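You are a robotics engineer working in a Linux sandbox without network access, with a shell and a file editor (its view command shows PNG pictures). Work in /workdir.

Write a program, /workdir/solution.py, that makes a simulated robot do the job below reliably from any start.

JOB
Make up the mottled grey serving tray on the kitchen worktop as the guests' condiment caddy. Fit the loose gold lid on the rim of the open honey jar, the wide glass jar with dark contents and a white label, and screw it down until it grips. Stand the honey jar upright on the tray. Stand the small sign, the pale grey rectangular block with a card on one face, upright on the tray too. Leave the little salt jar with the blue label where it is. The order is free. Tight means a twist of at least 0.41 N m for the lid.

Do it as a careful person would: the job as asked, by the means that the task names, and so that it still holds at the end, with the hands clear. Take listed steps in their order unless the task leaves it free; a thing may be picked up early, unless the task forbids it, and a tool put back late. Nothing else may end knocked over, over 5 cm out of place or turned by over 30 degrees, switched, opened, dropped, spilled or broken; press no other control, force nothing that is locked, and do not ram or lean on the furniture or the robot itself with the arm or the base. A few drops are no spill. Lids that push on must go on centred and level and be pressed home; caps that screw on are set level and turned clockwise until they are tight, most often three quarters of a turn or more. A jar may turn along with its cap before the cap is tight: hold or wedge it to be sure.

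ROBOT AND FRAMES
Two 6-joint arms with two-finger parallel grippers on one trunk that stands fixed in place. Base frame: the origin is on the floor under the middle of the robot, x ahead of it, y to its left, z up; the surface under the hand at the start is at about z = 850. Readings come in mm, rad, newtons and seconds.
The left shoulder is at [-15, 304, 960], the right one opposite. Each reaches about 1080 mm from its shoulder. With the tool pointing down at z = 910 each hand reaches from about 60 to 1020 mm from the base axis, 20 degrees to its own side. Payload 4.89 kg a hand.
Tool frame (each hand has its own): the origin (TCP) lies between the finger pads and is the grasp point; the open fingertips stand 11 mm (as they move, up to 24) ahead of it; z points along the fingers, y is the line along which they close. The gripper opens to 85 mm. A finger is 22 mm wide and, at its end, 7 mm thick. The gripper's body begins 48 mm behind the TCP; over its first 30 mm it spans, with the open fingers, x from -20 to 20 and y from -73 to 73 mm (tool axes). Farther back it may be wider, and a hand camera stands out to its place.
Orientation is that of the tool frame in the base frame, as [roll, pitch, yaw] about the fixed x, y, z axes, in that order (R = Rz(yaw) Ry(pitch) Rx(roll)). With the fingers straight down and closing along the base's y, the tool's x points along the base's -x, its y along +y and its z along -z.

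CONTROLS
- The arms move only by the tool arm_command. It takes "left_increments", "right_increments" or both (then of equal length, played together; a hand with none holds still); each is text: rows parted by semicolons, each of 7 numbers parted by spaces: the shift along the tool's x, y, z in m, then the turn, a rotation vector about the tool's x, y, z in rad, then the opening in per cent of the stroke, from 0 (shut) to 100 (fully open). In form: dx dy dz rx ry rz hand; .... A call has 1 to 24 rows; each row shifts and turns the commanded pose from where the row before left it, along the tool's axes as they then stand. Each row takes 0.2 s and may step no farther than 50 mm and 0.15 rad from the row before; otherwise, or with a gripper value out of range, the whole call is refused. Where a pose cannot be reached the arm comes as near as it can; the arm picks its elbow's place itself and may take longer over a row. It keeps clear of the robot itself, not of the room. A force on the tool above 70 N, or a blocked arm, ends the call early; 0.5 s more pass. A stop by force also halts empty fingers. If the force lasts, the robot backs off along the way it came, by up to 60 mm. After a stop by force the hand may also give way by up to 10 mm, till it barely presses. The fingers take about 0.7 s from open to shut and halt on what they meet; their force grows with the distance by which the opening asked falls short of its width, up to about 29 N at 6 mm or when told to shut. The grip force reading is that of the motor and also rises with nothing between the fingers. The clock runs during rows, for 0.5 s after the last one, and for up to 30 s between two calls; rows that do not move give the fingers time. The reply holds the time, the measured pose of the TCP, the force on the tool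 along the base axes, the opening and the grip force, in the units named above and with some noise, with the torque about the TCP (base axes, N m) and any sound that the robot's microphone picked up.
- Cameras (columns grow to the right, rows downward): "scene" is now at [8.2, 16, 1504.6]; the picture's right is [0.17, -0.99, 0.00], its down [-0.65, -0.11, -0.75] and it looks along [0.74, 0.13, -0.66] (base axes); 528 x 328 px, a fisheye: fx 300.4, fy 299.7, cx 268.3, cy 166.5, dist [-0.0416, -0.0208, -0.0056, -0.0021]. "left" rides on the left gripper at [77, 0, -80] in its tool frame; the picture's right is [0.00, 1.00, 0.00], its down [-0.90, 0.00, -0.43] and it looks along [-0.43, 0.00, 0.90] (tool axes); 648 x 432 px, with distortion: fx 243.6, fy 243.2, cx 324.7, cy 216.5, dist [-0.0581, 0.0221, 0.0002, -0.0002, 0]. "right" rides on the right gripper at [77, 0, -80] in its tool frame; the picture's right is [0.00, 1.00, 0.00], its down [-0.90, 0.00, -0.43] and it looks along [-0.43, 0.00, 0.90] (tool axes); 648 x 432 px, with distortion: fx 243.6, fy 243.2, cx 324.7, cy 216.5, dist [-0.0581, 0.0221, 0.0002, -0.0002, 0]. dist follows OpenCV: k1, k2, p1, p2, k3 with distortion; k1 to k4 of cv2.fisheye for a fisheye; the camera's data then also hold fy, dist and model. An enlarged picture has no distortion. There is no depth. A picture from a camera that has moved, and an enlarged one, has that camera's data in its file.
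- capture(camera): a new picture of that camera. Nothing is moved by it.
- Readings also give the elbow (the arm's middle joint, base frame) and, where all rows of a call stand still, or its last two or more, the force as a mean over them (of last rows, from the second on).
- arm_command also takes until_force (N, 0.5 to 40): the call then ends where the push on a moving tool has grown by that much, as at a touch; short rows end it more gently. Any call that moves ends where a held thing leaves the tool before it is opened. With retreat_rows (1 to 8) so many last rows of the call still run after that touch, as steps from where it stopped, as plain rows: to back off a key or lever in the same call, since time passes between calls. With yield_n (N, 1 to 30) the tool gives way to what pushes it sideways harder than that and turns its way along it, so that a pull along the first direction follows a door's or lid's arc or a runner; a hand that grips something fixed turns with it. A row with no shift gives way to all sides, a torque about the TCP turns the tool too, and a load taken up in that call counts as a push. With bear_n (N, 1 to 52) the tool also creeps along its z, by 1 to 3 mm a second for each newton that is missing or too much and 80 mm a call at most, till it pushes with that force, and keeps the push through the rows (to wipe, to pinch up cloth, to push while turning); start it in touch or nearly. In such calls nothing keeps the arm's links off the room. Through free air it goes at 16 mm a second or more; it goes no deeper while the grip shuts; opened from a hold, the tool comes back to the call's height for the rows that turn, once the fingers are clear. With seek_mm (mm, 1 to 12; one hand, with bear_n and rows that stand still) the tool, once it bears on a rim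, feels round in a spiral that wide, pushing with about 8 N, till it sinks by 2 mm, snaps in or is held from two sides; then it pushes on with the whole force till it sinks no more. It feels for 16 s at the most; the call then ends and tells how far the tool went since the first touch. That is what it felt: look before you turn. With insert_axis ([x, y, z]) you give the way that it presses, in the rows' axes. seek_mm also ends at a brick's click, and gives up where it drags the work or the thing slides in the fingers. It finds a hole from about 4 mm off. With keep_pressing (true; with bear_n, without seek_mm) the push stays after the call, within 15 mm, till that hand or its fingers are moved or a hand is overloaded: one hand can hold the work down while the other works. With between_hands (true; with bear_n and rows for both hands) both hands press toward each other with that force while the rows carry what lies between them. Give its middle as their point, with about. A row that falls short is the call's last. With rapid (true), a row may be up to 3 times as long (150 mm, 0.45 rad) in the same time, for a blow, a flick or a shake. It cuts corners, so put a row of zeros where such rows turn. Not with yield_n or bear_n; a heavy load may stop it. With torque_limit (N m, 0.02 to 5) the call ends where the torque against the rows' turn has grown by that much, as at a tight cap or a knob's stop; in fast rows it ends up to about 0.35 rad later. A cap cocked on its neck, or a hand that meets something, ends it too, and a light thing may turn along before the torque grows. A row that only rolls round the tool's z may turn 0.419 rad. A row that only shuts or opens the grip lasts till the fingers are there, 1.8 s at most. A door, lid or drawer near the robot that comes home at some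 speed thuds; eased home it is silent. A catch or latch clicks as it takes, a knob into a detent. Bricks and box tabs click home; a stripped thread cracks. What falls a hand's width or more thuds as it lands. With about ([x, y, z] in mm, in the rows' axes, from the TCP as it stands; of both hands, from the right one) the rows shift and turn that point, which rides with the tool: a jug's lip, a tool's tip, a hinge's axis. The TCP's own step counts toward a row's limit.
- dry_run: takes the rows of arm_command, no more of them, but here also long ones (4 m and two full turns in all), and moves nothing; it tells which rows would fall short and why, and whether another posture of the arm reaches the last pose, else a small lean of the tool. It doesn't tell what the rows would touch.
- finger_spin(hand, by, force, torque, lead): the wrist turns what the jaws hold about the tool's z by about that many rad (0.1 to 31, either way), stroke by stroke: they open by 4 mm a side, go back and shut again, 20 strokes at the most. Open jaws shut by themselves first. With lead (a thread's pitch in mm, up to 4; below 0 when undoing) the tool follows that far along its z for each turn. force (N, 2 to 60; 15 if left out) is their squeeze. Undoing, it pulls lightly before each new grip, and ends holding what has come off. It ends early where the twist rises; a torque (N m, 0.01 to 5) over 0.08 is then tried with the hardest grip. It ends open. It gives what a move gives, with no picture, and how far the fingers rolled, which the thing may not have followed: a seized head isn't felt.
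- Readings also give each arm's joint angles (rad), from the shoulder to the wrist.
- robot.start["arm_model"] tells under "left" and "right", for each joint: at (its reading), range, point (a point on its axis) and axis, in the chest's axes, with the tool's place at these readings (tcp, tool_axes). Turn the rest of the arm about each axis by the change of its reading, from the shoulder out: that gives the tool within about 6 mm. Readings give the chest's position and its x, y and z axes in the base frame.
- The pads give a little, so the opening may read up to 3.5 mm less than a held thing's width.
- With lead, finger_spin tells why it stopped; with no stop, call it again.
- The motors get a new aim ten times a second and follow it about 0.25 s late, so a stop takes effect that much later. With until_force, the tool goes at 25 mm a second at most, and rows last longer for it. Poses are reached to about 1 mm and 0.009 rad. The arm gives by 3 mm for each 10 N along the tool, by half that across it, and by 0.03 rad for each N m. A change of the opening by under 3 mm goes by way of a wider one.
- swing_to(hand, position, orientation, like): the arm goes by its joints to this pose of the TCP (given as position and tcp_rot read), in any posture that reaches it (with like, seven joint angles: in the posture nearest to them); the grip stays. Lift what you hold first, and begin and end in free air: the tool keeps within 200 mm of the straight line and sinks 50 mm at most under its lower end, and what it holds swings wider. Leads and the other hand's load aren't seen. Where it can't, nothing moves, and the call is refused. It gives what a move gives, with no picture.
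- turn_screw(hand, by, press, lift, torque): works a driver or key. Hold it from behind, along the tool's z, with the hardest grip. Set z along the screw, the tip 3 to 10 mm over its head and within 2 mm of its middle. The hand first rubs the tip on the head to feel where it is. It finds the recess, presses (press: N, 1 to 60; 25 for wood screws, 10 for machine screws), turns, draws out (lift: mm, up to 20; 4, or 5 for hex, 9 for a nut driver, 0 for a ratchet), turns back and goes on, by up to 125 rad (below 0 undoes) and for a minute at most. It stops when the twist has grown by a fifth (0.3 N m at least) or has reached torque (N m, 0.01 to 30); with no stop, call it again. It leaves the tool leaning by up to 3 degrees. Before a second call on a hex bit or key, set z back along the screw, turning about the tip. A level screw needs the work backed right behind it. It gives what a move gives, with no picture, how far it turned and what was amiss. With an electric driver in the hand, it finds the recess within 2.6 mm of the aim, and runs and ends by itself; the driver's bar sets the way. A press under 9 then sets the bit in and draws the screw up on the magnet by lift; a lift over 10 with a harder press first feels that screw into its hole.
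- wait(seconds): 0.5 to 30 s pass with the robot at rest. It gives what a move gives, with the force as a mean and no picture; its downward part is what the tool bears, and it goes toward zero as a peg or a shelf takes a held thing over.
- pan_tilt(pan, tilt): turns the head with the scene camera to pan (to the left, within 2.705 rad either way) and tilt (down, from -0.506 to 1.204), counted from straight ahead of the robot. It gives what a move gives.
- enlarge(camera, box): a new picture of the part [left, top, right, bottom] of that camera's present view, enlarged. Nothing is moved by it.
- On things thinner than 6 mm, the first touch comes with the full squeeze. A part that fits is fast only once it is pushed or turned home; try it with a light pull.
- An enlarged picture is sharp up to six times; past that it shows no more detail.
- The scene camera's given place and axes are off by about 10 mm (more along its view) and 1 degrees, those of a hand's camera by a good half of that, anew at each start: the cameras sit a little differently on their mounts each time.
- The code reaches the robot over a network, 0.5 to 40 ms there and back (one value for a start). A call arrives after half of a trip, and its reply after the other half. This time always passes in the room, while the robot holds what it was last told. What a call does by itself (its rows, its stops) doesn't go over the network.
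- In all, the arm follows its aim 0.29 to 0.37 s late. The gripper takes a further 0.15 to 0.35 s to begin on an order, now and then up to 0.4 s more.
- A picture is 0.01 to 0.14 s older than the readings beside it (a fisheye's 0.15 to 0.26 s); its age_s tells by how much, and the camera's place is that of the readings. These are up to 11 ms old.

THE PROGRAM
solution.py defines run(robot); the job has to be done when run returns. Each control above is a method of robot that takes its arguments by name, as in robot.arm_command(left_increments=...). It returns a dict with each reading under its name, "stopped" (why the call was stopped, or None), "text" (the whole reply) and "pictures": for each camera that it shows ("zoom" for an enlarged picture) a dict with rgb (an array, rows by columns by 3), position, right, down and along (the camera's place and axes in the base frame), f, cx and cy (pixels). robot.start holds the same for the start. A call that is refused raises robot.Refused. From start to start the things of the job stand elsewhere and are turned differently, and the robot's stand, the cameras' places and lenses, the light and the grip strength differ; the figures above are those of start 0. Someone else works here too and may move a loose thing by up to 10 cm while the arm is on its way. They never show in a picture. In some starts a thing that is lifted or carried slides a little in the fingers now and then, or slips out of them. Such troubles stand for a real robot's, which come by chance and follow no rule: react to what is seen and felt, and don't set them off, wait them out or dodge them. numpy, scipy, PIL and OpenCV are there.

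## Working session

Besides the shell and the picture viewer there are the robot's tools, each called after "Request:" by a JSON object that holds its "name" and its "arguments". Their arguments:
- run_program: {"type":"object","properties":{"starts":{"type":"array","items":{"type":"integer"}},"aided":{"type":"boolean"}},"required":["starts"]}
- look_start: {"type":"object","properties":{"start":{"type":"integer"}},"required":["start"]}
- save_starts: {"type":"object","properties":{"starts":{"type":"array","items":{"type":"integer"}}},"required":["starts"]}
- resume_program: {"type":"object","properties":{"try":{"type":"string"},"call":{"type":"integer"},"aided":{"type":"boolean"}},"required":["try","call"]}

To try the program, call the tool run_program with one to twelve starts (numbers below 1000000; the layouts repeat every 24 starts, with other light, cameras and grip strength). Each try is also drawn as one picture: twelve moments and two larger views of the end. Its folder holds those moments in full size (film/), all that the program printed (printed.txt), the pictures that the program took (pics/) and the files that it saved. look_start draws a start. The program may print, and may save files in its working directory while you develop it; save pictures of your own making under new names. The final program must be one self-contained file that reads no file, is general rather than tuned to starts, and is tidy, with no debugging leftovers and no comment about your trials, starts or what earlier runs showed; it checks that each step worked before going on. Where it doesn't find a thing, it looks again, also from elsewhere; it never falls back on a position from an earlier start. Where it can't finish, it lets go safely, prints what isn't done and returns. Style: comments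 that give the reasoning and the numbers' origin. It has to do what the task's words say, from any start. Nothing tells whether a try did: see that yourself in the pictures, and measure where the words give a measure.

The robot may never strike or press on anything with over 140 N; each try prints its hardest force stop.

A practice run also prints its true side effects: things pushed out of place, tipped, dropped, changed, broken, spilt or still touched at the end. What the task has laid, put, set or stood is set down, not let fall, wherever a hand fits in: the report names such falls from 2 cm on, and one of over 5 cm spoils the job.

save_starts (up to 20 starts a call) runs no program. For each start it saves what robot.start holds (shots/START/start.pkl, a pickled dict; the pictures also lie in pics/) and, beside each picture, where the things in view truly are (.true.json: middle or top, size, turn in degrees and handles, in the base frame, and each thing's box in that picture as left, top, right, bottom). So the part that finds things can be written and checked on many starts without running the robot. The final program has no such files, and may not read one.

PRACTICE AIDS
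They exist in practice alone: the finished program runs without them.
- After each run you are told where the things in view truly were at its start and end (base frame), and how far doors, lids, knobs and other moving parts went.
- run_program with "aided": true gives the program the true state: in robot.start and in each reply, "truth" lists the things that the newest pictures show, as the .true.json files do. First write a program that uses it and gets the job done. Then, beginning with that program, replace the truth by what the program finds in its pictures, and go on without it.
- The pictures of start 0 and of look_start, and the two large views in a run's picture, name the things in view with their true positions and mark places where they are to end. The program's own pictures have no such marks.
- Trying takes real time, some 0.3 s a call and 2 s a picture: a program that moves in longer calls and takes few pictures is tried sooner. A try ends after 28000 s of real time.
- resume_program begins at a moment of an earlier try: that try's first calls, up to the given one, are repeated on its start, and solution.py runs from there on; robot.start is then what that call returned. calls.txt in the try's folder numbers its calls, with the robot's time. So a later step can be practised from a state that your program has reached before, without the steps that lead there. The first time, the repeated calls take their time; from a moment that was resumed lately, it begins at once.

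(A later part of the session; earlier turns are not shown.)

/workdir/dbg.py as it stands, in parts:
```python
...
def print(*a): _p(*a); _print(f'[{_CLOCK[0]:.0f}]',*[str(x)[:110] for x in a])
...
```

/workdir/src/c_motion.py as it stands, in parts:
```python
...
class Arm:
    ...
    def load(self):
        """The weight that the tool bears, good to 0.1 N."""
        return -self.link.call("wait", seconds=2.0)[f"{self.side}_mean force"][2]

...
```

Request:
{"name": "run_program", "arguments": {"starts": [85,88,93,94,95,75,77,90,72,80,82,92], "aided": true}}

```text
start 85: the program ran to its end; ended at 439 s after 251 calls; force stops 0; side effects: none; picture: runs/023_start85/film.png
truly, at the start (base frame, mm): breakfast honey jar middle [595.0, 401.0, 898.0], turned 126.0 degrees; serving tray middle [850.0, 613.0, 858.0], turned 3.0 degrees; wifi sign middle [560.0, 560.0, 907.0], turned 159.0 degrees; lid middle [590.0, 230.0, 857.0], turned 0.0 degrees; lighter trigger middle [413.0, 920.0, 872.0], slid to -0.0 (shut 0.0, open 3.0)
truly, at the end (base frame, mm): breakfast honey jar middle [814.0, 703.0, 902.0], turned 91.0 degrees; serving tray middle [850.0, 613.0, 858.0], turned 3.0 degrees; wifi sign middle [840.0, 524.0, 911.0], turned 135.0 degrees; lid middle [814.0, 703.0, 947.0], turned 97.0 degrees; salt jar middle [720.0, 313.0, 892.0], turned 0.0 degrees
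truly, parts that move: lighter trigger slides from 0 (shut) to 3 (open) mm: -0 at the start, -0 to -0 on the way, -0 at the end; coffee maker lid turns from 0 (shut) to 85 (open) degrees: -0 at the start, -0 to -0 on the way, -0 at the end; pan cupboard door turns from 0 (shut) to 88 (open) degrees: 0 at the start, 0 to 0 on the way, 0 at the end; kitchen tap spout turns from 0 (shut) to 60 (open) degrees: 0 at the start, 0 to 0 on the way, 0 at the end
EMU kind onjar /workdir/runs/023_start85
[178] EMU onjar
[181] Setback: the lid has slipped out of the fingers.
[439] Done.
cpu 36s views 27 twist 0.61 jar: margin 64 foot 854.0 tilt 0; sign: margin 60 foot 854.0 tilt 0; lid over jar 45.0 tilt 0

start 88: the program ran to its end; ended at 430 s after 247 calls; force stops 0; side effects: none; picture: runs/023_start88/film.png
truly, at the start (base frame, mm): breakfast honey jar middle [694.0, 412.0, 898.0], turned -65.0 degrees; serving tray middle [896.0, 480.0, 858.0], turned 3.0 degrees; wifi sign middle [606.0, 566.0, 907.0], turned 59.0 degrees; lid middle [590.0, 230.0, 857.0], turned 0.0 degrees; salt jar middle [766.0, 180.0, 892.0], turned 0.0 degrees
truly, at the end (base frame, mm): breakfast honey jar middle [856.0, 369.0, 902.0], turned -117.0 degrees; serving tray middle [896.0, 480.0, 858.0], turned 3.0 degrees; wifi sign middle [877.0, 512.0, 911.0], turned 46.0 degrees
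truly, parts that move: lighter trigger slides from 0 (shut) to 3 (open) mm: -0 at the start, -0 to -0 on the way, -0 at the end; pan cupboard door turns from 0 (shut) to 88 (open) degrees: 0 at the start, 0 to 0 on the way, 0 at the end; kitchen tap spout turns from 0 (shut) to 60 (open) degrees: 0 at the start, 0 to 0 on the way, 0 at the end
EMU kind high /workdir/runs/023_start88
[182] EMU high
[190] Setback: the lid has slid up in the fingers.
[430] Done.
cpu 45s views 33 twist 0.70 jar: margin 49 foot 854.0 tilt 0; sign: margin 55 foot 854.0 tilt 0; lid over jar 45.0 tilt 0

start 93: the program ran to its end; ended at 422 s after 243 calls; force stops 0; side effects: none; picture: runs/023_start93/film.png
truly, at the start (base frame, mm): breakfast honey jar middle [604.0, 360.0, 898.0], turned -127.0 degrees; serving tray middle [874.0, 493.0, 858.0], turned 7.0 degrees; wifi sign middle [598.0, 476.0, 907.0], turned -14.0 degrees; lid middle [590.0, 230.0, 857.0], turned 0.0 degrees
truly, at the end (base frame, mm): breakfast honey jar middle [841.0, 380.0, 902.0], turned -178.0 degrees; serving tray middle [874.0, 493.0, 858.0], turned 7.0 degrees; wifi sign middle [862.0, 463.0, 911.0], turned -14.0 degrees
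truly, parts that move: lighter trigger slides from 0 (shut) to 3 (open) mm: -0 at the start, -0 to -0 on the way, -0 at the end; pan cupboard door turns from 0 (shut) to 88 (open) degrees: 0 at the start, 0 to 0 on the way, 0 at the end; kitchen tap spout turns from 0 (shut) to 60 (open) degrees: 0 at the start, 0 to 0 on the way, 0 at the end; kitchen tap lever turns from 0 (shut) to 40 (open) degrees: -0 at the start, -0 to -0 on the way, -0 at the end
EMU kind fall /workdir/runs/023_start93
[174] EMU fall
[178] Setback: the lid has slipped out of the fingers.
[422] Done.
cpu 42s views 32 twist 0.60 jar: margin 49 foot 854.0 tilt 0; sign: margin 51 foot 854.0 tilt 0; lid over jar 45.0 tilt 0

start 94: the program ran to its end; ended at 479 s after 264 calls; force stops 0; side effects: none; picture: runs/023_start94/film.png
truly, at the start (base frame, mm): breakfast honey jar middle [686.0, 276.0, 898.0], turned -53.0 degrees; serving tray middle [825.0, 563.0, 858.0], turned 175.0 degrees; wifi sign middle [626.0, 643.0, 907.0], turned 84.0 degrees; salt jar middle [669.0, 180.0, 892.0], turned 0.0 degrees; lid middle [590.0, 230.0, 857.0], turned 0.0 degrees
truly, at the end (base frame, mm): breakfast honey jar middle [808.0, 677.0, 902.0], turned -74.0 degrees; serving tray middle [825.0, 563.0, 858.0], turned 175.0 degrees; wifi sign middle [777.0, 502.0, 911.0], turned 75.0 degrees; lid middle [808.0, 677.0, 947.0], turned -127.0 degrees
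truly, parts that move: lighter trigger slides from 0 (shut) to 3 (open) mm: -0 at the start, -0 to -0 on the way, -0 at the end; coffee maker lid turns from 0 (shut) to 85 (open) degrees: -0 at the start, -0 to -0 on the way, -0 at the end; coffee maker switch turns from 0 (shut) to 36 (open) degrees: -0 at the start, -0 to -0 on the way, -0 at the end; pan cupboard door turns from 0 (shut) to 88 (open) degrees: 0 at the start, 0 to 0 on the way, 0 at the end; kitchen tap spout turns from 0 (shut) to 60 (open) degrees: 0 at the start, 0 to 0 on the way, 0 at the end; kitchen tap lever turns from 0 (shut) to 40 (open) degrees: -0 at the start, -0 to -0 on the way, -0 at the end
EMU kind high /workdir/runs/023_start94
[193] EMU high
[200] Setback: the lid has slid up in the fingers.
[479] Done.
cpu 50s views 33 twist 0.58 jar: margin 63 foot 854.0 tilt 0; sign: margin 57 foot 854.0 tilt 0; lid over jar 45.0 tilt 0

start 95: the program ran to its end; ended at 1277 s after 739 calls; force stops 0; side effects: none; picture: runs/023_start95/film.png
truly, at the start (base frame, mm): breakfast honey jar middle [549.0, 423.0, 898.0], turned -131.0 degrees; serving tray middle [794.0, 485.0, 858.0], turned -177.0 degrees; wifi sign middle [518.0, 626.0, 907.0], turned -129.0 degrees; lid middle [590.0, 230.0, 857.0], turned 0.0 degrees
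truly, at the end (base frame, mm): breakfast honey jar middle [754.0, 392.0, 902.0], turned -146.0 degrees; serving tray middle [794.0, 485.0, 858.0], turned -177.0 degrees; wifi sign middle [775.0, 533.0, 911.0], turned -150.0 degrees; lid middle [545.0, 514.0, 857.0], turned 155.0 degrees; gas lighter middle [407.0, 885.0, 860.0], turned -100.0 degrees
truly, parts that move: lighter trigger slides from 0 (shut) to 3 (open) mm: -0 at the start, -0 to -0 on the way, -0 at the end; top kitchen drawer slides from 0 (shut) to 390 (open) mm: 0 at the start, 0 to 0 on the way, 0 at the end; pan cupboard door turns from 0 (shut) to 88 (open) degrees: 0 at the start, 0 to 0 on the way, 0 at the end
EMU kind fall /workdir/runs/023_start95
[183] EMU fall
[188] Setback: the lid has slipped out of the fingers.
[291] Setback: the lid does not catch on the jar.
[331] Setback: the lid sits askew in the fingers.
[452] note: lid slid -12.0
[470] Setback: the lid does not catch on the jar.
[508] note: lid slid 10.0
[515] Setback: the lid has slid up in the fingers.
[554] Setback: the lid sits askew in the fingers.
[674] note: lid slid -12.0
[691] Setback: the lid does not catch on the jar.
[730] Setback: the lid sits askew in the fingers.
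[882] Setback: no way to carry the lid.
[936] Setback: no way to carry the lid.
[991] Setback: no way to carry the lid.
[1049] Setback: no way to carry the lid.
[1104] Setback: no way to carry the lid.
[1156] Setback: no way to carry the lid.
[1211] Setback: no way to carry the lid.
[1265] Setback: no way to carry the lid.
[1277] Not done: the lid is not on the jar; the lid is not tight.
cpu 136s views 137 twist 0.00 jar: margin 50 foot 854.0 tilt 0; sign: margin 51 foot 854.0 tilt 0; lid over jar -45.0 tilt 180

start 75: the program ran to its end; ended at 474 s after 259 calls; force stops 0; side effects: none; picture: runs/023_start75/film.png
truly, at the start (base frame, mm): breakfast honey jar middle [890.0, -156.0, 898.0], turned -154.0 degrees; serving tray middle [1078.0, -272.0, 858.0], turned -41.0 degrees; wifi sign middle [952.0, 31.0, 907.0], turned -171.0 degrees; lid middle [651.0, -255.0, 857.0], turned -45.0 degrees
truly, at the end (base frame, mm): breakfast honey jar middle [1041.0, -385.0, 902.0], turned 151.0 degrees; serving tray middle [1078.0, -272.0, 858.0], turned -41.0 degrees; wifi sign middle [1046.0, -287.0, 911.0], turned 179.0 degrees; kitchen tap spout middle [466.0, -883.0, 1146.0], turned to 0.0 degrees (shut 0.0, open 60.0); lid middle [612.0, -852.0, 1019.0], turned -115.0 degrees; washing-up liquid bottle middle [612.0, -852.0, 940.0], turned -115.0 degrees; scouring paste tub middle [681.0, -773.0, 899.0], turned -115.0 degrees; back right burner knob middle [361.0, 538.0, 760.0], turned to 0.0 degrees (shut 0.0, open 160.0); front right burner knob middle [403.0, 495.0, 760.0], turned to 0.0 degrees (shut 0.0, open 160.0); kitchen tap lever middle [487.0, -989.0, 925.0], turned to -0.0 degrees (shut 0.0, open 40.0); oven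 dial middle [191.0, 707.0, 760.0], turned to 0.0 degrees (shut 0.0, open 190.0)
truly, parts that move: back right burner knob turns from 0 (shut) to 160 (open) degrees: 0 at the start, 0 to 0 on the way, 0 at the end; back left burner knob turns from 0 (shut) to 160 (open) degrees: 0 at the start, 0 to 0 on the way, 0 at the end; front right burner knob turns from 0 (shut) to 160 (open) degrees: 0 at the start, 0 to 0 on the way, 0 at the end; front left burner knob turns from 0 (shut) to 160 (open) degrees: 0 at the start, 0 to 0 on the way, 0 at the end; oven timer turns from 0 (shut) to 200 (open) degrees: 0 at the start, 0 to 0 on the way, 0 at the end; oven dial turns from 0 (shut) to 190 (open) degrees: 0 at the start, 0 to 0 on the way, 0 at the end; kitchen tap spout turns from 0 (shut) to 60 (open) degrees: 0 at the start, 0 to 0 on the way, 0 at the end; kitchen tap lever turns from 0 (shut) to 40 (open) degrees: -0 at the start, -0 to -0 on the way, -0 at the end
EMU kind onjar /workdir/runs/023_start75
[237] EMU onjar
[240] Setback: the lid has slipped out of the fingers.
[474] Done.
cpu 31s views 32 twist 0.56 jar: margin 49 foot 854.0 tilt 0; sign: margin 57 foot 854.0 tilt 0; lid over jar 45.0 tilt 0

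start 77: the program ran to its end; ended at 506 s after 278 calls; force stops 0; side effects: none; picture: runs/023_start77/film.png
truly, at the start (base frame, mm): breakfast honey jar middle [704.0, -199.0, 898.0], turned 57.0 degrees; serving tray middle [1088.0, -203.0, 858.0], turned -57.0 degrees; wifi sign middle [871.0, 24.0, 907.0], turned -76.0 degrees; salt jar middle [723.0, -366.0, 892.0], turned -45.0 degrees; lid middle [615.0, -290.0, 857.0], turned -45.0 degrees; scouring paste tub middle [646.0, -808.0, 899.0], turned -115.0 degrees
truly, at the end (base frame, mm): breakfast honey jar middle [1006.0, -310.0, 902.0], turned 6.0 degrees; serving tray middle [1088.0, -203.0, 858.0], turned -57.0 degrees; wifi sign middle [1020.0, -195.0, 911.0], turned -150.0 degrees; scouring paste tub middle [646.0, -808.0, 899.0], turned -115.0 degrees; kitchen tap spout middle [431.0, -919.0, 1146.0], turned to 0.0 degrees (shut 0.0, open 60.0); washing-up liquid bottle middle [576.0, -887.0, 940.0], turned -115.0 degrees; back right burner knob middle [325.0, 502.0, 760.0], turned to 0.0 degrees (shut 0.0, open 160.0); front right burner knob middle [368.0, 460.0, 760.0], turned to 0.0 degrees (shut 0.0, open 160.0); salt jar middle [723.0, -366.0, 892.0], turned -45.0 degrees; glass hob lid middle [637.0, 962.0, 1175.0], turned to 90.0 degrees (shut 0.0, open 90.0); oven dial middle [156.0, 672.0, 760.0], turned to 0.0 degrees (shut 0.0, open 190.0); kitchen tap lever middle [452.0, -1024.0, 925.0], turned to -0.0 degrees (shut 0.0, open 40.0)
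truly, parts that move: back right burner knob turns from 0 (shut) to 160 (open) degrees: 0 at the start, 0 to 0 on the way, 0 at the end; back left burner knob turns from 0 (shut) to 160 (open) degrees: 0 at the start, 0 to 0 on the way, 0 at the end; front right burner knob turns from 0 (shut) to 160 (open) degrees: 0 at the start, 0 to 0 on the way, 0 at the end; front left burner knob turns from 0 (shut) to 160 (open) degrees: 0 at the start, 0 to 0 on the way, 0 at the end; oven timer turns from 0 (shut) to 200 (open) degrees: 0 at the start, 0 to 0 on the way, 0 at the end; glass hob lid turns from 0 (shut) to 90 (open) degrees: 90 at the start, 90 to 90 on the way, 90 at the end; oven dial turns from 0 (shut) to 190 (open) degrees: 0 at the start, 0 to 0 on the way, 0 at the end; lighter trigger slides from 0 (shut) to 3 (open) mm: -0 at the start, -0 to -0 on the way, -0 at the end
EMU kind fall /workdir/runs/023_start77
[246] EMU fall
[250] Setback: the lid has slipped out of the fingers.
[506] Done.
cpu 32s views 34 twist 0.58 jar: margin 48 foot 854.0 tilt 0; sign: margin 63 foot 854.0 tilt 0; lid over jar 45.0 tilt 0

start 90: the program ran to its end; ended at 400 s after 220 calls; force stops 0; side effects: none; picture: runs/023_start90/film.png
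truly, at the start (base frame, mm): breakfast honey jar middle [733.0, -215.0, 898.0], turned -118.0 degrees; serving tray middle [1041.0, -232.0, 858.0], turned -42.0 degrees; wifi sign middle [877.0, -77.0, 907.0], turned 78.0 degrees; salt jar middle [737.0, -352.0, 892.0], turned -45.0 degrees; lid middle [615.0, -290.0, 857.0], turned -45.0 degrees; scouring paste tub middle [646.0, -808.0, 899.0], turned -115.0 degrees; washing-up liquid bottle middle [577.0, -887.0, 940.0], turned -115.0 degrees
truly, at the end (base frame, mm): breakfast honey jar middle [989.0, -357.0, 902.0], turned -165.0 degrees; serving tray middle [1041.0, -232.0, 858.0], turned -42.0 degrees; wifi sign middle [993.0, -236.0, 911.0], turned 60.0 degrees; lid middle [577.0, -887.0, 1019.0], turned -115.0 degrees; scouring paste tub middle [646.0, -808.0, 899.0], turned -115.0 degrees; kitchen tap spout middle [431.0, -919.0, 1146.0], turned to 0.0 degrees (shut 0.0, open 60.0); washing-up liquid bottle middle [577.0, -887.0, 940.0], turned -115.0 degrees; back right burner knob middle [325.0, 502.0, 760.0], turned to 0.0 degrees (shut 0.0, open 160.0); front right burner knob middle [368.0, 460.0, 760.0], turned to 0.0 degrees (shut 0.0, open 160.0); oven timer middle [198.0, 630.0, 760.0], turned to 0.0 degrees (shut 0.0, open 200.0); glass hob lid middle [637.0, 963.0, 1175.0], turned to 90.0 degrees (shut 0.0, open 90.0); kitchen tap lever middle [452.0, -1024.0, 925.0], turned to -0.0 degrees (shut 0.0, open 40.0); salt jar middle [737.0, -352.0, 892.0], turned -45.0 degrees
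truly, parts that move: back right burner knob turns from 0 (shut) to 160 (open) degrees: 0 at the start, 0 to 0 on the way, 0 at the end; back left burner knob turns from 0 (shut) to 160 (open) degrees: 0 at the start, 0 to 0 on the way, 0 at the end; front right burner knob turns from 0 (shut) to 160 (open) degrees: 0 at the start, 0 to 0 on the way, 0 at the end; front left burner knob turns from 0 (shut) to 160 (open) degrees: 0 at the start, 0 to 0 on the way, 0 at the end; oven timer turns from 0 (shut) to 200 (open) degrees: 0 at the start, 0 to 0 on the way, 0 at the end; glass hob lid turns from 0 (shut) to 90 (open) degrees: 90 at the start, 90 to 90 on the way, 90 at the end; oven dial turns from 0 (shut) to 190 (open) degrees: 0 at the start, 0 to 0 on the way, 0 at the end; lighter trigger slides from 0 (shut) to 3 (open) mm: -0 at the start, -0 to -0 on the way, -0 at the end
EMU kind move /workdir/runs/023_start90
[37] EMU moved sign [-27. -10.]
[46] EMU moved tray [23. 43.]
[400] Done.
cpu 24s views 25 twist 0.60 jar: margin 48 foot 854.0 tilt 0; sign: margin 65 foot 854.0 tilt 0; lid over jar 45.0 tilt 0

start 72: the program ran to its end; ended at 514 s after 292 calls; force stops 0; side effects: none; picture: runs/023_start72/film.png
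truly, at the start (base frame, mm): breakfast honey jar middle [716.0, -174.0, 898.0], turned -50.0 degrees; serving tray middle [1052.0, -221.0, 858.0], turned -42.0 degrees; wifi sign middle [903.0, -2.0, 907.0], turned -78.0 degrees; lid middle [615.0, -290.0, 857.0], turned -45.0 degrees
truly, at the end (base frame, mm): breakfast honey jar middle [998.0, -345.0, 902.0], turned -111.0 degrees; serving tray middle [1052.0, -221.0, 858.0], turned -42.0 degrees; wifi sign middle [984.0, -225.0, 911.0], turned -120.0 degrees; scouring paste tub middle [646.0, -808.0, 899.0], turned -115.0 degrees; kitchen tap spout middle [431.0, -919.0, 1146.0], turned to 0.0 degrees (shut 0.0, open 60.0); washing-up liquid bottle middle [577.0, -887.0, 940.0], turned -115.0 degrees; back right burner knob middle [325.0, 502.0, 760.0], turned to 0.0 degrees (shut 0.0, open 160.0); front right burner knob middle [368.0, 460.0, 760.0], turned to 0.0 degrees (shut 0.0, open 160.0); oven timer middle [198.0, 630.0, 760.0], turned to 0.0 degrees (shut 0.0, open 200.0); glass hob lid middle [637.0, 963.0, 1175.0], turned to 90.0 degrees (shut 0.0, open 90.0); oven dial middle [155.0, 672.0, 760.0], turned to 0.0 degrees (shut 0.0, open 190.0); kitchen tap lever middle [452.0, -1024.0, 925.0], turned to -0.0 degrees (shut 0.0, open 40.0); salt jar middle [748.0, -341.0, 892.0], turned -45.0 degrees
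truly, parts that move: back right burner knob turns from 0 (shut) to 160 (open) degrees: 0 at the start, 0 to 0 on the way, 0 at the end; back left burner knob turns from 0 (shut) to 160 (open) degrees: 0 at the start, 0 to 0 on the way, 0 at the end; front right burner knob turns from 0 (shut) to 160 (open) degrees: 0 at the start, 0 to 0 on the way, 0 at the end; front left burner knob turns from 0 (shut) to 160 (open) degrees: 0 at the start, 0 to 0 on the way, 0 at the end; oven timer turns from 0 (shut) to 200 (open) degrees: 0 at the start, 0 to 0 on the way, 0 at the end; glass hob lid turns from 0 (shut) to 90 (open) degrees: 90 at the start, 90 to 90 on the way, 90 at the end; oven dial turns from 0 (shut) to 190 (open) degrees: 0 at the start, 0 to 0 on the way, 0 at the end; kitchen tap spout turns from 0 (shut) to 60 (open) degrees: 0 at the start, 0 to 0 on the way, 0 at the end
EMU kind onjar /workdir/runs/023_start72
[232] note: lid slid 17.0
[232] EMU onjar
[235] Setback: the lid has slipped out of the fingers.
[387] Setback: the jar was held up on its way.
[514] Done.
cpu 37s views 35 twist 0.57 jar: margin 47 foot 854.0 tilt 0; sign: margin 50 foot 854.0 tilt 0; lid over jar 45.0 tilt 0

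start 80: the program ran to its end; ended at 495 s after 275 calls; force stops 0; side effects: none; picture: runs/023_start80/film.png
truly, at the start (base frame, mm): breakfast honey jar middle [697.0, -172.0, 898.0], turned -3.0 degrees; serving tray middle [901.0, -428.0, 858.0], turned 134.0 degrees; wifi sign middle [967.0, -75.0, 907.0], turned 17.0 degrees; salt jar middle [644.0, -445.0, 892.0], turned -45.0 degrees; lid middle [615.0, -290.0, 857.0], turned -45.0 degrees
truly, at the end (base frame, mm): breakfast honey jar middle [816.0, -444.0, 902.0], turned -81.0 degrees; serving tray middle [901.0, -428.0, 858.0], turned 134.0 degrees; wifi sign middle [942.0, -369.0, 911.0], turned 0.0 degrees; scouring paste tub middle [646.0, -808.0, 899.0], turned -115.0 degrees; salt jar middle [644.0, -445.0, 892.0], turned -45.0 degrees; kitchen tap spout middle [431.0, -919.0, 1146.0], turned to 0.0 degrees (shut 0.0, open 60.0); washing-up liquid bottle middle [577.0, -887.0, 940.0], turned -115.0 degrees; back right burner knob middle [325.0, 502.0, 760.0], turned to 0.0 degrees (shut 0.0, open 160.0); front right burner knob middle [368.0, 460.0, 760.0], turned to 0.0 degrees (shut 0.0, open 160.0); oven timer middle [198.0, 630.0, 760.0], turned to 0.0 degrees (shut 0.0, open 200.0); glass hob lid middle [637.0, 963.0, 1175.0], turned to 90.0 degrees (shut 0.0, open 90.0); kitchen tap lever middle [452.0, -1024.0, 925.0], turned to -0.0 degrees (shut 0.0, open 40.0); lid middle [816.0, -444.0, 947.0], turned 6.0 degrees
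truly, parts that move: back right burner knob turns from 0 (shut) to 160 (open) degrees: 0 at the start, 0 to 0 on the way, 0 at the end; back left burner knob turns from 0 (shut) to 160 (open) degrees: 0 at the start, 0 to 0 on the way, 0 at the end; front right burner knob turns from 0 (shut) to 160 (open) degrees: 0 at the start, 0 to 0 on the way, 0 at the end; front left burner knob turns from 0 (shut) to 160 (open) degrees: 0 at the start, 0 to 0 on the way, 0 at the end; kitchen tap spout turns from 0 (shut) to 60 (open) degrees: 0 at the start, 0 to 0 on the way, 0 at the end; kitchen tap lever turns from 0 (shut) to 40 (open) degrees: -0 at the start, -0 to -0 on the way, -0 at the end; oven timer turns from 0 (shut) to 200 (open) degrees: 0 at the start, 0 to 0 on the way, 0 at the end; glass hob lid turns from 0 (shut) to 90 (open) degrees: 90 at the start, 90 to 90 on the way, 90 at the end
EMU kind fall /workdir/runs/023_start80
[184] EMU fall
[188] Setback: the lid has slipped out of the fingers.
[386] Setback: the jar was held up on its way.
[495] Done.
cpu 40s views 33 twist 0.57 jar: margin 49 foot 854.0 tilt 0; sign: margin 60 foot 854.0 tilt 0; lid over jar 45.0 tilt 0

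start 82: the program ran to its end; ended at 481 s after 280 calls; force stops 0; side effects: none; picture: runs/023_start82/film.png
truly, at the start (base frame, mm): breakfast honey jar middle [607.0, -181.0, 898.0], turned -45.0 degrees; serving tray middle [953.0, -319.0, 858.0], turned -42.0 degrees; wifi sign middle [822.0, -41.0, 907.0], turned 43.0 degrees; salt jar middle [649.0, -440.0, 892.0], turned -45.0 degrees; lid middle [615.0, -290.0, 857.0], turned -45.0 degrees; lid middle [577.0, -887.0, 1019.0], turned -115.0 degrees; scouring paste tub middle [646.0, -808.0, 899.0], turned -115.0 degrees; kitchen tap spout middle [431.0, -919.0, 1146.0], turned to 0.0 degrees (shut 0.0, open 60.0)
truly, at the end (base frame, mm): breakfast honey jar middle [847.0, -369.0, 902.0], turned -115.0 degrees; serving tray middle [953.0, -319.0, 858.0], turned -42.0 degrees; wifi sign middle [964.0, -260.0, 911.0], turned 15.0 degrees; scouring paste tub middle [646.0, -808.0, 899.0], turned -115.0 degrees; kitchen tap spout middle [431.0, -919.0, 1146.0], turned to 0.0 degrees (shut 0.0, open 60.0); washing-up liquid bottle middle [577.0, -887.0, 940.0], turned -115.0 degrees; salt jar middle [649.0, -440.0, 892.0], turned -45.0 degrees; back right burner knob middle [325.0, 502.0, 760.0], turned to 0.0 degrees (shut 0.0, open 160.0); front right burner knob middle [368.0, 460.0, 760.0], turned to 0.0 degrees (shut 0.0, open 160.0); glass hob lid middle [637.0, 963.0, 1175.0], turned to 90.0 degrees (shut 0.0, open 90.0); oven dial middle [155.0, 672.0, 760.0], turned to 0.0 degrees (shut 0.0, open 190.0); kitchen tap lever middle [452.0, -1024.0, 925.0], turned to -0.0 degrees (shut 0.0, open 40.0)
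truly, parts that move: kitchen tap spout turns from 0 (shut) to 60 (open) degrees: 0 at the start, 0 to 0 on the way, 0 at the end; back right burner knob turns from 0 (shut) to 160 (open) degrees: 0 at the start, 0 to 0 on the way, 0 at the end; back left burner knob turns from 0 (shut) to 160 (open) degrees: 0 at the start, 0 to 0 on the way, 0 at the end; front right burner knob turns from 0 (shut) to 160 (open) degrees: 0 at the start, 0 to 0 on the way, 0 at the end; front left burner knob turns from 0 (shut) to 160 (open) degrees: 0 at the start, 0 to 0 on the way, 0 at the end; oven timer turns from 0 (shut) to 200 (open) degrees: 0 at the start, 0 to 0 on the way, 0 at the end; glass hob lid turns from 0 (shut) to 90 (open) degrees: 90 at the start, 90 to 90 on the way, 90 at the end; oven dial turns from 0 (shut) to 190 (open) degrees: 0 at the start, 0 to 0 on the way, 0 at the end
EMU kind fall /workdir/runs/023_start82
[76] Setback: the sign was held up on its way.
[210] note: lid slid 6.0
[210] EMU fall
[215] Setback: the lid has slipped out of the fingers.
[481] Done.
cpu 46s views 34 twist 0.57 jar: margin 50 foot 854.0 tilt 0; sign: margin 49 foot 854.0 tilt 0; lid over jar 45.0 tilt 0

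start 92: the program ran to its end; ended at 438 s after 238 calls; force stops 0; side effects: none; picture: runs/023_start92/film.png
truly, at the start (base frame, mm): breakfast honey jar middle [722.0, -128.0, 898.0], turned 112.0 degrees; serving tray middle [991.0, -300.0, 858.0], turned 142.0 degrees; wifi sign middle [887.0, 56.0, 907.0], turned 102.0 degrees; lid middle [615.0, -290.0, 857.0], turned -45.0 degrees; salt jar middle [699.0, -390.0, 892.0], turned -45.0 degrees
truly, at the end (base frame, mm): breakfast honey jar middle [923.0, -338.0, 902.0], turned 48.0 degrees; serving tray middle [991.0, -300.0, 858.0], turned 142.0 degrees; wifi sign middle [996.0, -221.0, 911.0], turned 60.0 degrees; lid middle [577.0, -887.0, 1019.0], turned -115.0 degrees; scouring paste tub middle [646.0, -808.0, 899.0], turned -115.0 degrees; kitchen tap spout middle [431.0, -919.0, 1146.0], turned to 0.0 degrees (shut 0.0, open 60.0); washing-up liquid bottle middle [577.0, -887.0, 940.0], turned -115.0 degrees; back right burner knob middle [325.0, 502.0, 760.0], turned to 0.0 degrees (shut 0.0, open 160.0); front right burner knob middle [368.0, 460.0, 760.0], turned to 0.0 degrees (shut 0.0, open 160.0); salt jar middle [699.0, -390.0, 892.0], turned -45.0 degrees; glass hob lid middle [637.0, 963.0, 1175.0], turned to 90.0 degrees (shut 0.0, open 90.0); kitchen tap lever middle [452.0, -1024.0, 925.0], turned to -0.0 degrees (shut 0.0, open 40.0)
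truly, parts that move: back right burner knob turns from 0 (shut) to 160 (open) degrees: 0 at the start, 0 to 0 on the way, 0 at the end; back left burner knob turns from 0 (shut) to 160 (open) degrees: 0 at the start, 0 to 0 on the way, 0 at the end; front right burner knob turns from 0 (shut) to 160 (open) degrees: 0 at the start, 0 to 0 on the way, 0 at the end; front left burner knob turns from 0 (shut) to 160 (open) degrees: 0 at the start, 0 to 0 on the way, 0 at the end; oven timer turns from 0 (shut) to 200 (open) degrees: 0 at the start, 0 to 0 on the way, 0 at the end; glass hob lid turns from 0 (shut) to 90 (open) degrees: 90 at the start, 90 to 90 on the way, 90 at the end; oven dial turns from 0 (shut) to 190 (open) degrees: 0 at the start, 0 to 0 on the way, 0 at the end; kitchen tap spout turns from 0 (shut) to 60 (open) degrees: 0 at the start, 0 to 0 on the way, 0 at the end
EMU kind move /workdir/runs/023_start92
[37] EMU moved jar [-77.  10.]
[42] EMU moved lid [ 13. -39.]
[84] EMU moved tray [30. 32.]
[438] Done.
cpu 36s views 31 twist 0.57 jar: margin 65 foot 854.0 tilt 0; sign: margin 57 foot 854.0 tilt 0; lid over jar 45.0 tilt 0
```

```bash
cd /workdir && cat /tmp/fm.txt | cut -c1-330 | grep -v "\] {'Done.': 1}$" ; wc -l /tmp/fm.txt; grep -c HIT /tmp/fm.txt; ls runs | cut -d_ -f1 | uniq -c | tr '\n' ' '; grep -H "lid" runs/01[0-9]_*/printed.txt runs/02*/printed.txt | grep -v "lid over jar" | grep -E "slipped|slid |askew|catch" | cut -c1-130
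```

```text
 9/1 m46 t214 cpu8 ['moved jar to 765,-113 @71'] {'things have been moved since the lid was taken.': 1, 'Done.': 1}
 0/4 m45 t286 cpu18 [] {'the sign has sunk in the fingers.': 2, 'the jar has sunk in the fingers.': 2, 'Done.': 1}
 1/4 m48 t266 cpu24 [] {'the sign has sunk in the fingers.': 2, 'Done.': 1}
 2/4 m46 t226 cpu9 [] {'the sign has sunk in the fingers.': 1, 'Done.': 1}
 3/4 m55 t400 cpu24 [] {'the sign has sunk in the fingers.': 3, 'the jar has sunk in the fingers.': 1, 'Done.': 1}
 4/4 m52 t270 cpu19 [] {'the sign has sunk in the fingers.': 2, 'the jar has sunk in the fingers.': 1, 'Done.': 1}
 5/4 m47 t257 cpu12 [] {'the jar has sunk in the fingers.': 1, 'Done.': 1}
 7/4 m47 t294 cpu13 [] {'the sign has sunk in the fingers.': 1, 'the jar has sunk in the fingers.': 1, 'Done.': 1}
 9/4 m52 t248 cpu16 [] {'the sign has sunk in the fingers.': 2, 'Done.': 1}
10/4 m57 t323 cpu38 [] {'the sign has sunk in the fingers.': 2, 'the jar has sunk in the fingers.': 3, 'Done.': 1}
11/4 m61 t210 cpu12 [] {'the jar has sunk in the fingers.': 1, 'Done.': 1}
12/4 m52 t224 cpu16 [] {'the sign has sunk in the fingers.': 1, 'the jar has sunk in the fingers.': 1, 'Done.': 1}
13/4 m49 t203 cpu28 [] {'the sign has sunk in the fingers.': 1, 'Done.': 1}
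14/4 m60 t228 cpu14 [] {'the jar has sunk in the fingers.': 1, 'Done.': 1}
15/4 m46 t274 cpu12 [] {'the sign has sunk in the fingers.': 1, 'the jar has sunk in the fingers.': 1, 'Done.': 1}
16/4 m51 t311 cpu56 [] {'the sign has sunk in the fingers.': 3, 'the jar has sunk in the fingers.': 1, 'Done.': 1}
17/4 m44 t330 cpu16 [] {'the jar has sunk in the fingers.': 5, 'Done.': 1}
18/4 m46 t299 cpu19 [] {'the sign has sunk in the fingers.': 2, 'the jar has sunk in the fingers.': 2, 'Done.': 1}
19/4 m46 t298 cpu13 [] {'the jar has sunk in the fingers.': 3, 'Done.': 1}
20/4 m54 t286 cpu25 [] {'the sign has sunk in the fingers.': 1, 'the jar has sunk in the fingers.': 2, 'Done.': 1}
21/4 m50 t248 cpu39 [] {'the sign has sunk in the fingers.': 1, 'the jar has sunk in the fingers.': 2, 'Done.': 1}
22/4 m53 t265 cpu34 [] {'the sign has sunk in the fingers.': 1, 'Done.': 1}
23/4 m54 t278 cpu38 [] {'the jar has sunk in the fingers.': 4, 'Done.': 1}
96 /tmp/fm.txt
0
      1 003       1 004       1 005       1 006       2 007       2 008      12 009       1 010       2 011       1 012       8 013       1 014       1 015       4 016       1 017      12 018       1 019      12 020      12 021      12 022      12 023 runs/016_start2/printed.txt:[186] Setback: the lid does not catch on the jar.
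runs/018_start16/printed.txt:[138] Setback: the lid has slipped out of the fingers.
runs/018_start9/printed.txt:[128] Setback: the lid has slipped out of the fingers.
runs/020_start12/printed.txt:[163] note: lid slid 9.0
runs/021_start50/printed.txt:[186] note: lid slid 5.0
runs/021_start54/printed.txt:[198] note: lid slid 8.0
runs/022_start49/printed.txt:[192] note: lid slid -4.0
runs/022_start49/printed.txt:[200] Setback: the lid has slid up in the fingers.
runs/022_start60/printed.txt:[171] Setback: the lid has slipped out of the fingers.
runs/022_start61/printed.txt:[171] Setback: the lid has slipped out of the fingers.
runs/022_start62/printed.txt:[195] Setback: the lid has slipped out of the fingers.
runs/022_start63/printed.txt:[206] Setback: the lid does not catch on the jar.
runs/022_start65/printed.txt:[155] Setback: the lid has slid up in the fingers.
runs/022_start67/printed.txt:[184] Setback: the lid does not catch on the jar.
runs/022_start69/printed.txt:[175] Setback: the lid has slid up in the fingers.
runs/022_start70/printed.txt:[191] Setback: the lid has slipped out of the fingers.
runs/023_start72/printed.txt:[232] note: lid slid 17.0
runs/023_start72/printed.txt:[235] Setback: the lid has slipped out of the fingers.
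runs/023_start75/printed.txt:[240] Setback: the lid has slipped out of the fingers.
runs/023_start77/printed.txt:[250] Setback: the lid has slipped out of the fingers.
runs/023_start80/printed.txt:[188] Setback: the lid has slipped out of the fingers.
runs/023_start82/printed.txt:[210] note: lid slid 6.0
runs/023_start82/printed.txt:[215] Setback: the lid has slipped out of the fingers.
runs/023_start85/printed.txt:[181] Setback: the lid has slipped out of the fingers.
runs/023_start88/printed.txt:[190] Setback: the lid has slid up in the fingers.
runs/023_start93/printed.txt:[178] Setback: the lid has slipped out of the fingers.
runs/023_start94/printed.txt:[200] Setback: the lid has slid up in the fingers.
runs/023_start95/printed.txt:[188] Setback: the lid has slipped out of the fingers.
runs/023_start95/printed.txt:[291] Setback: the lid does not catch on the jar.
runs/023_start95/printed.txt:[331] Setback: the lid sits askew in the fingers.
runs/023_start95/printed.txt:[452] note: lid slid -12.0
runs/023_start95/printed.txt:[470] Setback: the lid does not catch on the jar.
runs/023_start95/printed.txt:[508] note: lid slid 10.0
runs/023_start95/printed.txt:[515] Setback: the lid has slid up in the fingers.
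runs/023_start95/printed.txt:[554] Setback: the lid sits askew in the fingers.
runs/023_start95/printed.txt:[674] note: lid slid -12.0
runs/023_start95/printed.txt:[691] Setback: the lid does not catch on the jar.
runs/023_start95/printed.txt:[730] Setback: the lid sits askew in the fingers.
```

```bash
cd /workdir && cat dbg.py | head -90; awk -F'[][]' '$2+0>212 && $2+0<236' runs/023_start72/log.txt | cut -c1-220
```

```text
# ======================= practice shim (never part of the final file)
import time as _time, pickle as _pickle, traceback as _tb
_NAME={'breakfast honey jar':'jar','serving tray':'tray','wifi sign':'sign','lid':'lid','salt jar':'salt'}
_T={}; _CLOCK=[0.0]; _LINK=[None]; _NV=[0]
np.set_printoptions(precision=1,suppress=True,linewidth=200)
_LOG=open('log.txt','w'); _print=print
def _p(*a): _print(f'\n[{_CLOCK[0]:6.1f}]',*a,flush=True,file=_LOG,end='')
def print(*a): _p(*a); _print(f'[{_CLOCK[0]:.0f}]',*[str(x)[:110] for x in a])
def _truth(reply):
    for t in reply.get('truth') or []:
        k=_NAME.get(t['name'])
        if k and (k!='lid' or t['size'][0]>50):
            old=_T.get(k); _T[k]=t
            g=getattr(_LINK[0],'job',None)
            if old and np.linalg.norm(np.subtract(old['centre'],t['centre']))>8 and not (g and g.eyes.grip and g.eyes.grip.kind in (k,'jar' if k=='lid' else k)):
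                _p('   TRUTH moved',k,old['centre'],'->',t['centre'],'yaw',old['yaw'],t['yaw'])
_call=Link.call
def _c(self,control,**a):
    _LINK[0]=self
    r=_call(self,control,**a); _CLOCK[0]=r.get('time_s',_CLOCK[0]); _truth(r)
    opts={k:v for k,v in a.items() if 'increments' not in k}
    odd=[f'{k}: {r[k]}' for k in r if 'sound' in k or 'reach' in k or 'heard' in k or 'seek' in k or 'felt' in k]
    if control=='swing_to' or (control=='arm_command' and (set(opts)-{'until_force'} or r['stopped'] or odd)):
        s=a.get('hand') or ('left' if 'left_increments' in a else 'right')
        _p(f'   {control[:3]} {s[0]}',opts if control!='swing_to' else '','at',np.array(r[s+'_position']),'F',np.array(r[s+'_force']),'M',r[s+'_moment'],'gap',r[s+'_finger_gap'],(r['stopped'] or '')[-60:],*odd)
        if 'seek_mm' in a: _p(r['text'].split('time_s')[0][:400])
    return r
Link.call=_c
def _err(th):
    t=_T.get(th.kind)
    if not t: return '?'
    e=f"{th.x-t['centre'][0]:.1f},{th.y-t['centre'][1]:.1f}"
    return e+(f",{np.degrees(wrap(2*(th.yaw-np.radians(t['yaw'])))/2):.0f}d" if th.kind not in ROUND else '')
_SC=[]
_find=View.find
def _f(self,name,guess,clear,reach,turn=np.pi/2):
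    r=_find(self,name,guess,clear,reach,turn); _SC.append((guess.kind,'w' if turn>1 else '',r[1])); return r
View.find=_f
def _report(tag,self,view):
    out=[]
    for k in Chart.THINGS:
        sc='/'.join(f'{w}{s:.2f}' for kk,w,s in _SC if kk==k)
        if sc: out.append(f'{k} {sc}'+(f' ({_err(self.chart[k])} ±{self.chart[k].error:.0f})' if k in self.chart.known else ''))
    _SC.clear(); _p(f' {tag}#{view.n} {view.camera[0]}:',' | '.join(out))
_view=Eyes.view
def _v(self,camera,box=None):
    v=_view(self,camera,box); _NV[0]+=1; v.n=_NV[0]
    _pickle.dump(dict(camera=camera,pic=v.picture,eye=v.eye,axes=v.axes,open=v.open>0,things=[vars(t) for t in self.chart.things()],held=vars(self.grip.held()) if self.grip else None,truth=dict(_T),lid_on=self.lid_on,t=_CLOCK[0],read={k:x for k,x in self.link.readings.items() if k not in('pictures','truth','text')}),open(f'v{v.n:03d}.pkl','wb'))
    return v
Eyes.view=_v
for _n in ('follow','discover'):
    def _mk(n,f):
        def w(self,view,*a):
            r=f(self,view,*a); _report(n[:3],self,view); return r
        return w
    setattr(Eyes,_n,_mk(_n,getattr(Eyes,_n)))
for _n in ('survey','stand_on_tray','fit_lid','pick_lid','bring_lid','screw_on','tighten','shift','take','touch_down','seat_lid','make_safe','pinpoint','wring','last_look'):
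    def _mk(n,f):
        def w(self,*a):
            self.link.job=self
            if n=='take': _p(n,a[0].kind,a[0].arm.side,f'tilt {np.degrees(a[0].tilt):.0f} ahead {a[0].ahead:.0f} heading {np.degrees(a[2][3]):.0f}',a[2][:3])
            elif n not in('pinpoint','wring'): _p(n,*[x for x in a if isinstance(x,str)],a[-1][:3] if n in('screw_on',) else '')
            r=f(self,*a)
            if n=='pinpoint': _p('  pinpoint',a[1],_err(r),f'±{r.error:.1f}','cam',self.chart.state[Chart.CAMERAS[a[0].side]]*[1,1,1,57,57,57])
            if n=='take': _p('  took: gap',a[0].arm.gap,'grip force',a[0].arm.reading('grip_force'),f'ahead {self.eyes.grip.ahead:.1f} height {self.eyes.grip.height:.1f}')
            if n=='wring': _T['wring']=r
            if n in('wring','screw_on','touch_down','tighten'): _p(' ',n,'->',r,{k:(_T[k]['centre'],_T[k]['yaw'],_T[k].get('tilt')) for k in ('lid','jar','sign') if k in _T})
            return r
        return w
    setattr(Job,_n,_mk(_n,getattr(Job,_n)))
_tw=Arm.twist
def _t(self):
    r=_tw(self); _p(f'   twist {r:.3f} heading {np.degrees(self.pose[3]):.1f} F',self.reading('force'),'rel',(_T['lid']['yaw']-_T['jar']['yaw'])%360 if 'lid' in _T and 'jar' in _T else ''); return r
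Arm.twist=_t
_ld=Arm.load
def _l(self):
    r=_ld(self); _LOG.write(f' L{r:.1f}'); return r
Arm.load=_l
_lif=Eyes.lid_in_fingers
def _li(self):
    g=self.grip; t=_T.get('lid'); d=np.array(t['centre'])-7*UP-g.held().foot if t else None
    j=np.subtract(t['centre'],_T['jar']['centre'])[:2] if t else None
    try: r=_lif(self)
    except Setback: _p('  lid in fingers: askew, true',d); raise
    _p('  lid in fingers',r,'true',d,'tilt',t and t['tilt'],'over jar',j)
    if abs(r)>3: print('note: lid slid',r)
    return r
Eyes.lid_in_fingers=_li
[ 226.1]  fol#19 s: jar 0.47/w0.47 (-0.7,0.3 ±0)
[ 231.2] seat_lid 
[ 232.2]   lid in fingers 17.0 true [ 0.4  0.1 16.8] tilt 0 over jar [-1.  0.]
[ 232.2] note: lid slid 17.0
[ 232.2] EMU onjar
[ 235.2] Setback: the lid has slipped out of the fingers.
[ 235.2] make_safe 
```

```bash
cd /workdir && awk -F'[][]' '$2+0>372 && $2+0<400' runs/023_start72/log.txt | cut -c1-200; echo; awk -F'[][]' '$2+0>176 && $2+0<260' runs/023_start95/log.txt | cut -c1-200; ls runs/023_start95/pics | head -30
```

```text
[ 373.2]  fol#28 r: sign 0.38 (-0.5,-0.3,-1d ±6) | jar 0.54 (0.3,-0.6 ±1) L-0.1
[ 376.2] take jar right tilt -28 ahead 0 heading -105 [ 716.3 -174.6  918.4]
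[ 384.3]   took: gap 69.1 grip force 27.7 ahead 0.1 height 68.6
[ 386.0]    arm r {'until_force': 2.0} at [ 716.2 -174.6  931.8] F [-0.5 -0.1  1.6] M [-0.01, 0.03, 0.01] gap 67.5 ose now lies on the row's line, as far along as the tool got
[ 387.0]    arm r {'until_force': 2.0} at [ 716.5 -174.9  932.2] F [ 1.6 -1.3  2.5] M [-0.04, -0.01, 0.02] gap 67.2 ose now lies on the row's line, as far along as the tool got
[ 387.0] Setback: the jar was held up on its way.
[ 387.0] make_safe 
[ 387.0] touch_down 
[ 388.0]    arm r {'until_force': 5.0} at [ 716.7 -175.3  932.1] F [ 0.1 -0.2  1.7] M [-0.02, 0.0, -0.03] gap 67.2 ose now lies on the row's line, as far along as the tool got
[ 388.0]   touch_down -> None {'lid': ([717.0, -175.0, 943.0], 32.0, 0), 'jar': ([717.0, -175.0, 898.0], -98.0, 0), 'sign': ([984.0, -225.0, 911.0], -120.0, 0)}

[ 176.4]  fol#16 s: salt 0.35/w0.35 (1.7,-1.5 ±8) | jar 0.48/w0.48 (0.2,-0.8 ±0)
[ 181.8] seat_lid 
[ 182.8]   lid in fingers 2.0 true [-0.9  0.5  0.4] tilt 1 over jar [-1.  0.]
[ 182.8] EMU fall
[ 185.7]    arm l {} at [575.4 327.9 982.3] F [0.  0.4 0.5] M [0.0, 0.04, 0.0] gap 71.8  heard: thud
[ 187.6] Setback: the lid has slipped out of the fingers.
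[ 187.6] make_safe 
[ 197.0] survey 
[ 199.1]  fol#18 s: tray 0.95 (-0.8,-0.9,0d ±6) | salt 0.35/w0.35 (1.9,-1.5 ±7) | sign 0.73/w0.73 (0.9,-1.1,-0d ±7) | jar 0.50/w0.50 (0.2,-0.8 ±0)
[ 199.1]  dis#18 s: lid w0.59 | jar w0.50/w0.00 (0.2,-0.8 ±0)
[ 202.2]  fol#19 s: sign 0.72/w0.72 (1.1,-1.2,-0d ±7) | jar 0.50/w0.50 (0.2,-0.8 ±0)
[ 202.2]  dis#19 s: lid w0.60 (-4.1,-1.9 ±19) | jar w0.50/w0.00 (0.2,-0.8 ±0)
[ 207.0]  fol#20 l: tray 0.80 (-1.0,-0.6,0d ±6) | lid 0.85 (-3.1,-0.4 ±9) | salt 0.33/w0.33 (2.1,-1.3 ±7) | sign 0.73/w0.73 (0.9,-1.2,0d ±7) | jar 0.57 (0.2,-0.8 ±0)
[ 207.0] fit_lid 
[ 215.7]  fol#21 l: jar 0.78 (0.2,-0.8 ±0)
[ 215.7]   pinpoint jar 0.2,-0.8 ±0.4 cam [ 0.5 -3.9 13.5 -0.1  0.6  0.2]
[ 215.7] pick_lid 
[ 219.1]  fol#22 l: lid 0.96 (-2.0,-0.4 ±6) | jar 0.47/w0.47 (0.2,-0.8 ±0)
[ 219.1]   pinpoint lid -0.0,-0.6 ±0.7 cam [ 0.5 -3.8 13.3 -0.1  0.6  0.2]
[ 227.7]  fol#23 l: lid 0.70/w0.69 (-0.0,-0.6 ±1) | salt 0.28 (2.2,-1.4 ±7) | jar 0.13 (0.2,-0.8 ±0)
[ 227.7] take lid left tilt 0 ahead 0 heading -150 [634.  298.4 871. ]
[ 235.8]   took: gap 59.2 grip force 43.1 ahead -0.2 height 20.4
[ 235.8] bring_lid 
[ 251.8]  fol#24 s: salt 0.33/w0.33 (2.2,-1.3 ±6) | jar 0.52/w0.52 (0.2,-0.8 ±0)
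[ 255.5] seat_lid 
[ 256.5]   lid in fingers 3.0 true [-0.  -0.1 -0.2] tilt 180 over jar [ 0. -1.]
[ 259.2]    arm l {'until_force': 3.0} at [549.1 421.9 966.5] F [ 0.  -0.3  1. ] M [-0.01, 0.01, 0.01] gap 59.2 ose now lies on the row's line, as far along as the tool got
[ 259.2] screw_on [549.  422.2 958.4]
000_left.json
000_left.png
000_right.json
000_right.png
000_scene.json
000_scene.png
006_scene.json
006_scene.png
009_zoom.json
009_zoom.png
013_zoom.json
013_zoom.png
017_zoom.json
017_zoom.png
021_left.json
021_left.png
024_left.json
024_left.png
029_left.json
029_left.png
033_left.json
033_left.png
037_left.json
037_left.png
077_left.json
077_left.png
080_zoom.json
080_zoom.png
087_left.json
087_left.png
```

```bash
cd /workdir && python3 - <<'EOF'
import pickle,cv2,numpy as np
ims=[]
for run,n in (('023_start95',20),('023_start95',22),('023_start95',23),('023_start95',25),('023_start93',20),('023_start93',22),('023_start93',23),('023_start93',25)):
    try: v=pickle.load(open(f'runs/{run}/v{n:03d}.pkl','rb'))
    except Exception as e: print(e); continue
    im=cv2.resize(v['pic']['rgb'],(486,324),interpolation=cv2.INTER_AREA).copy(); cv2.putText(im,f'{run[-2:]}:{n}',(5,20),0,.6,(255,255,0),2); ims.append(im)
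cv2.imwrite('/tmp/m.png',np.vstack([np.hstack(ims[:4]),np.hstack(ims[4:8])])[...,::-1])
EOF
```

```text
(no output)
```

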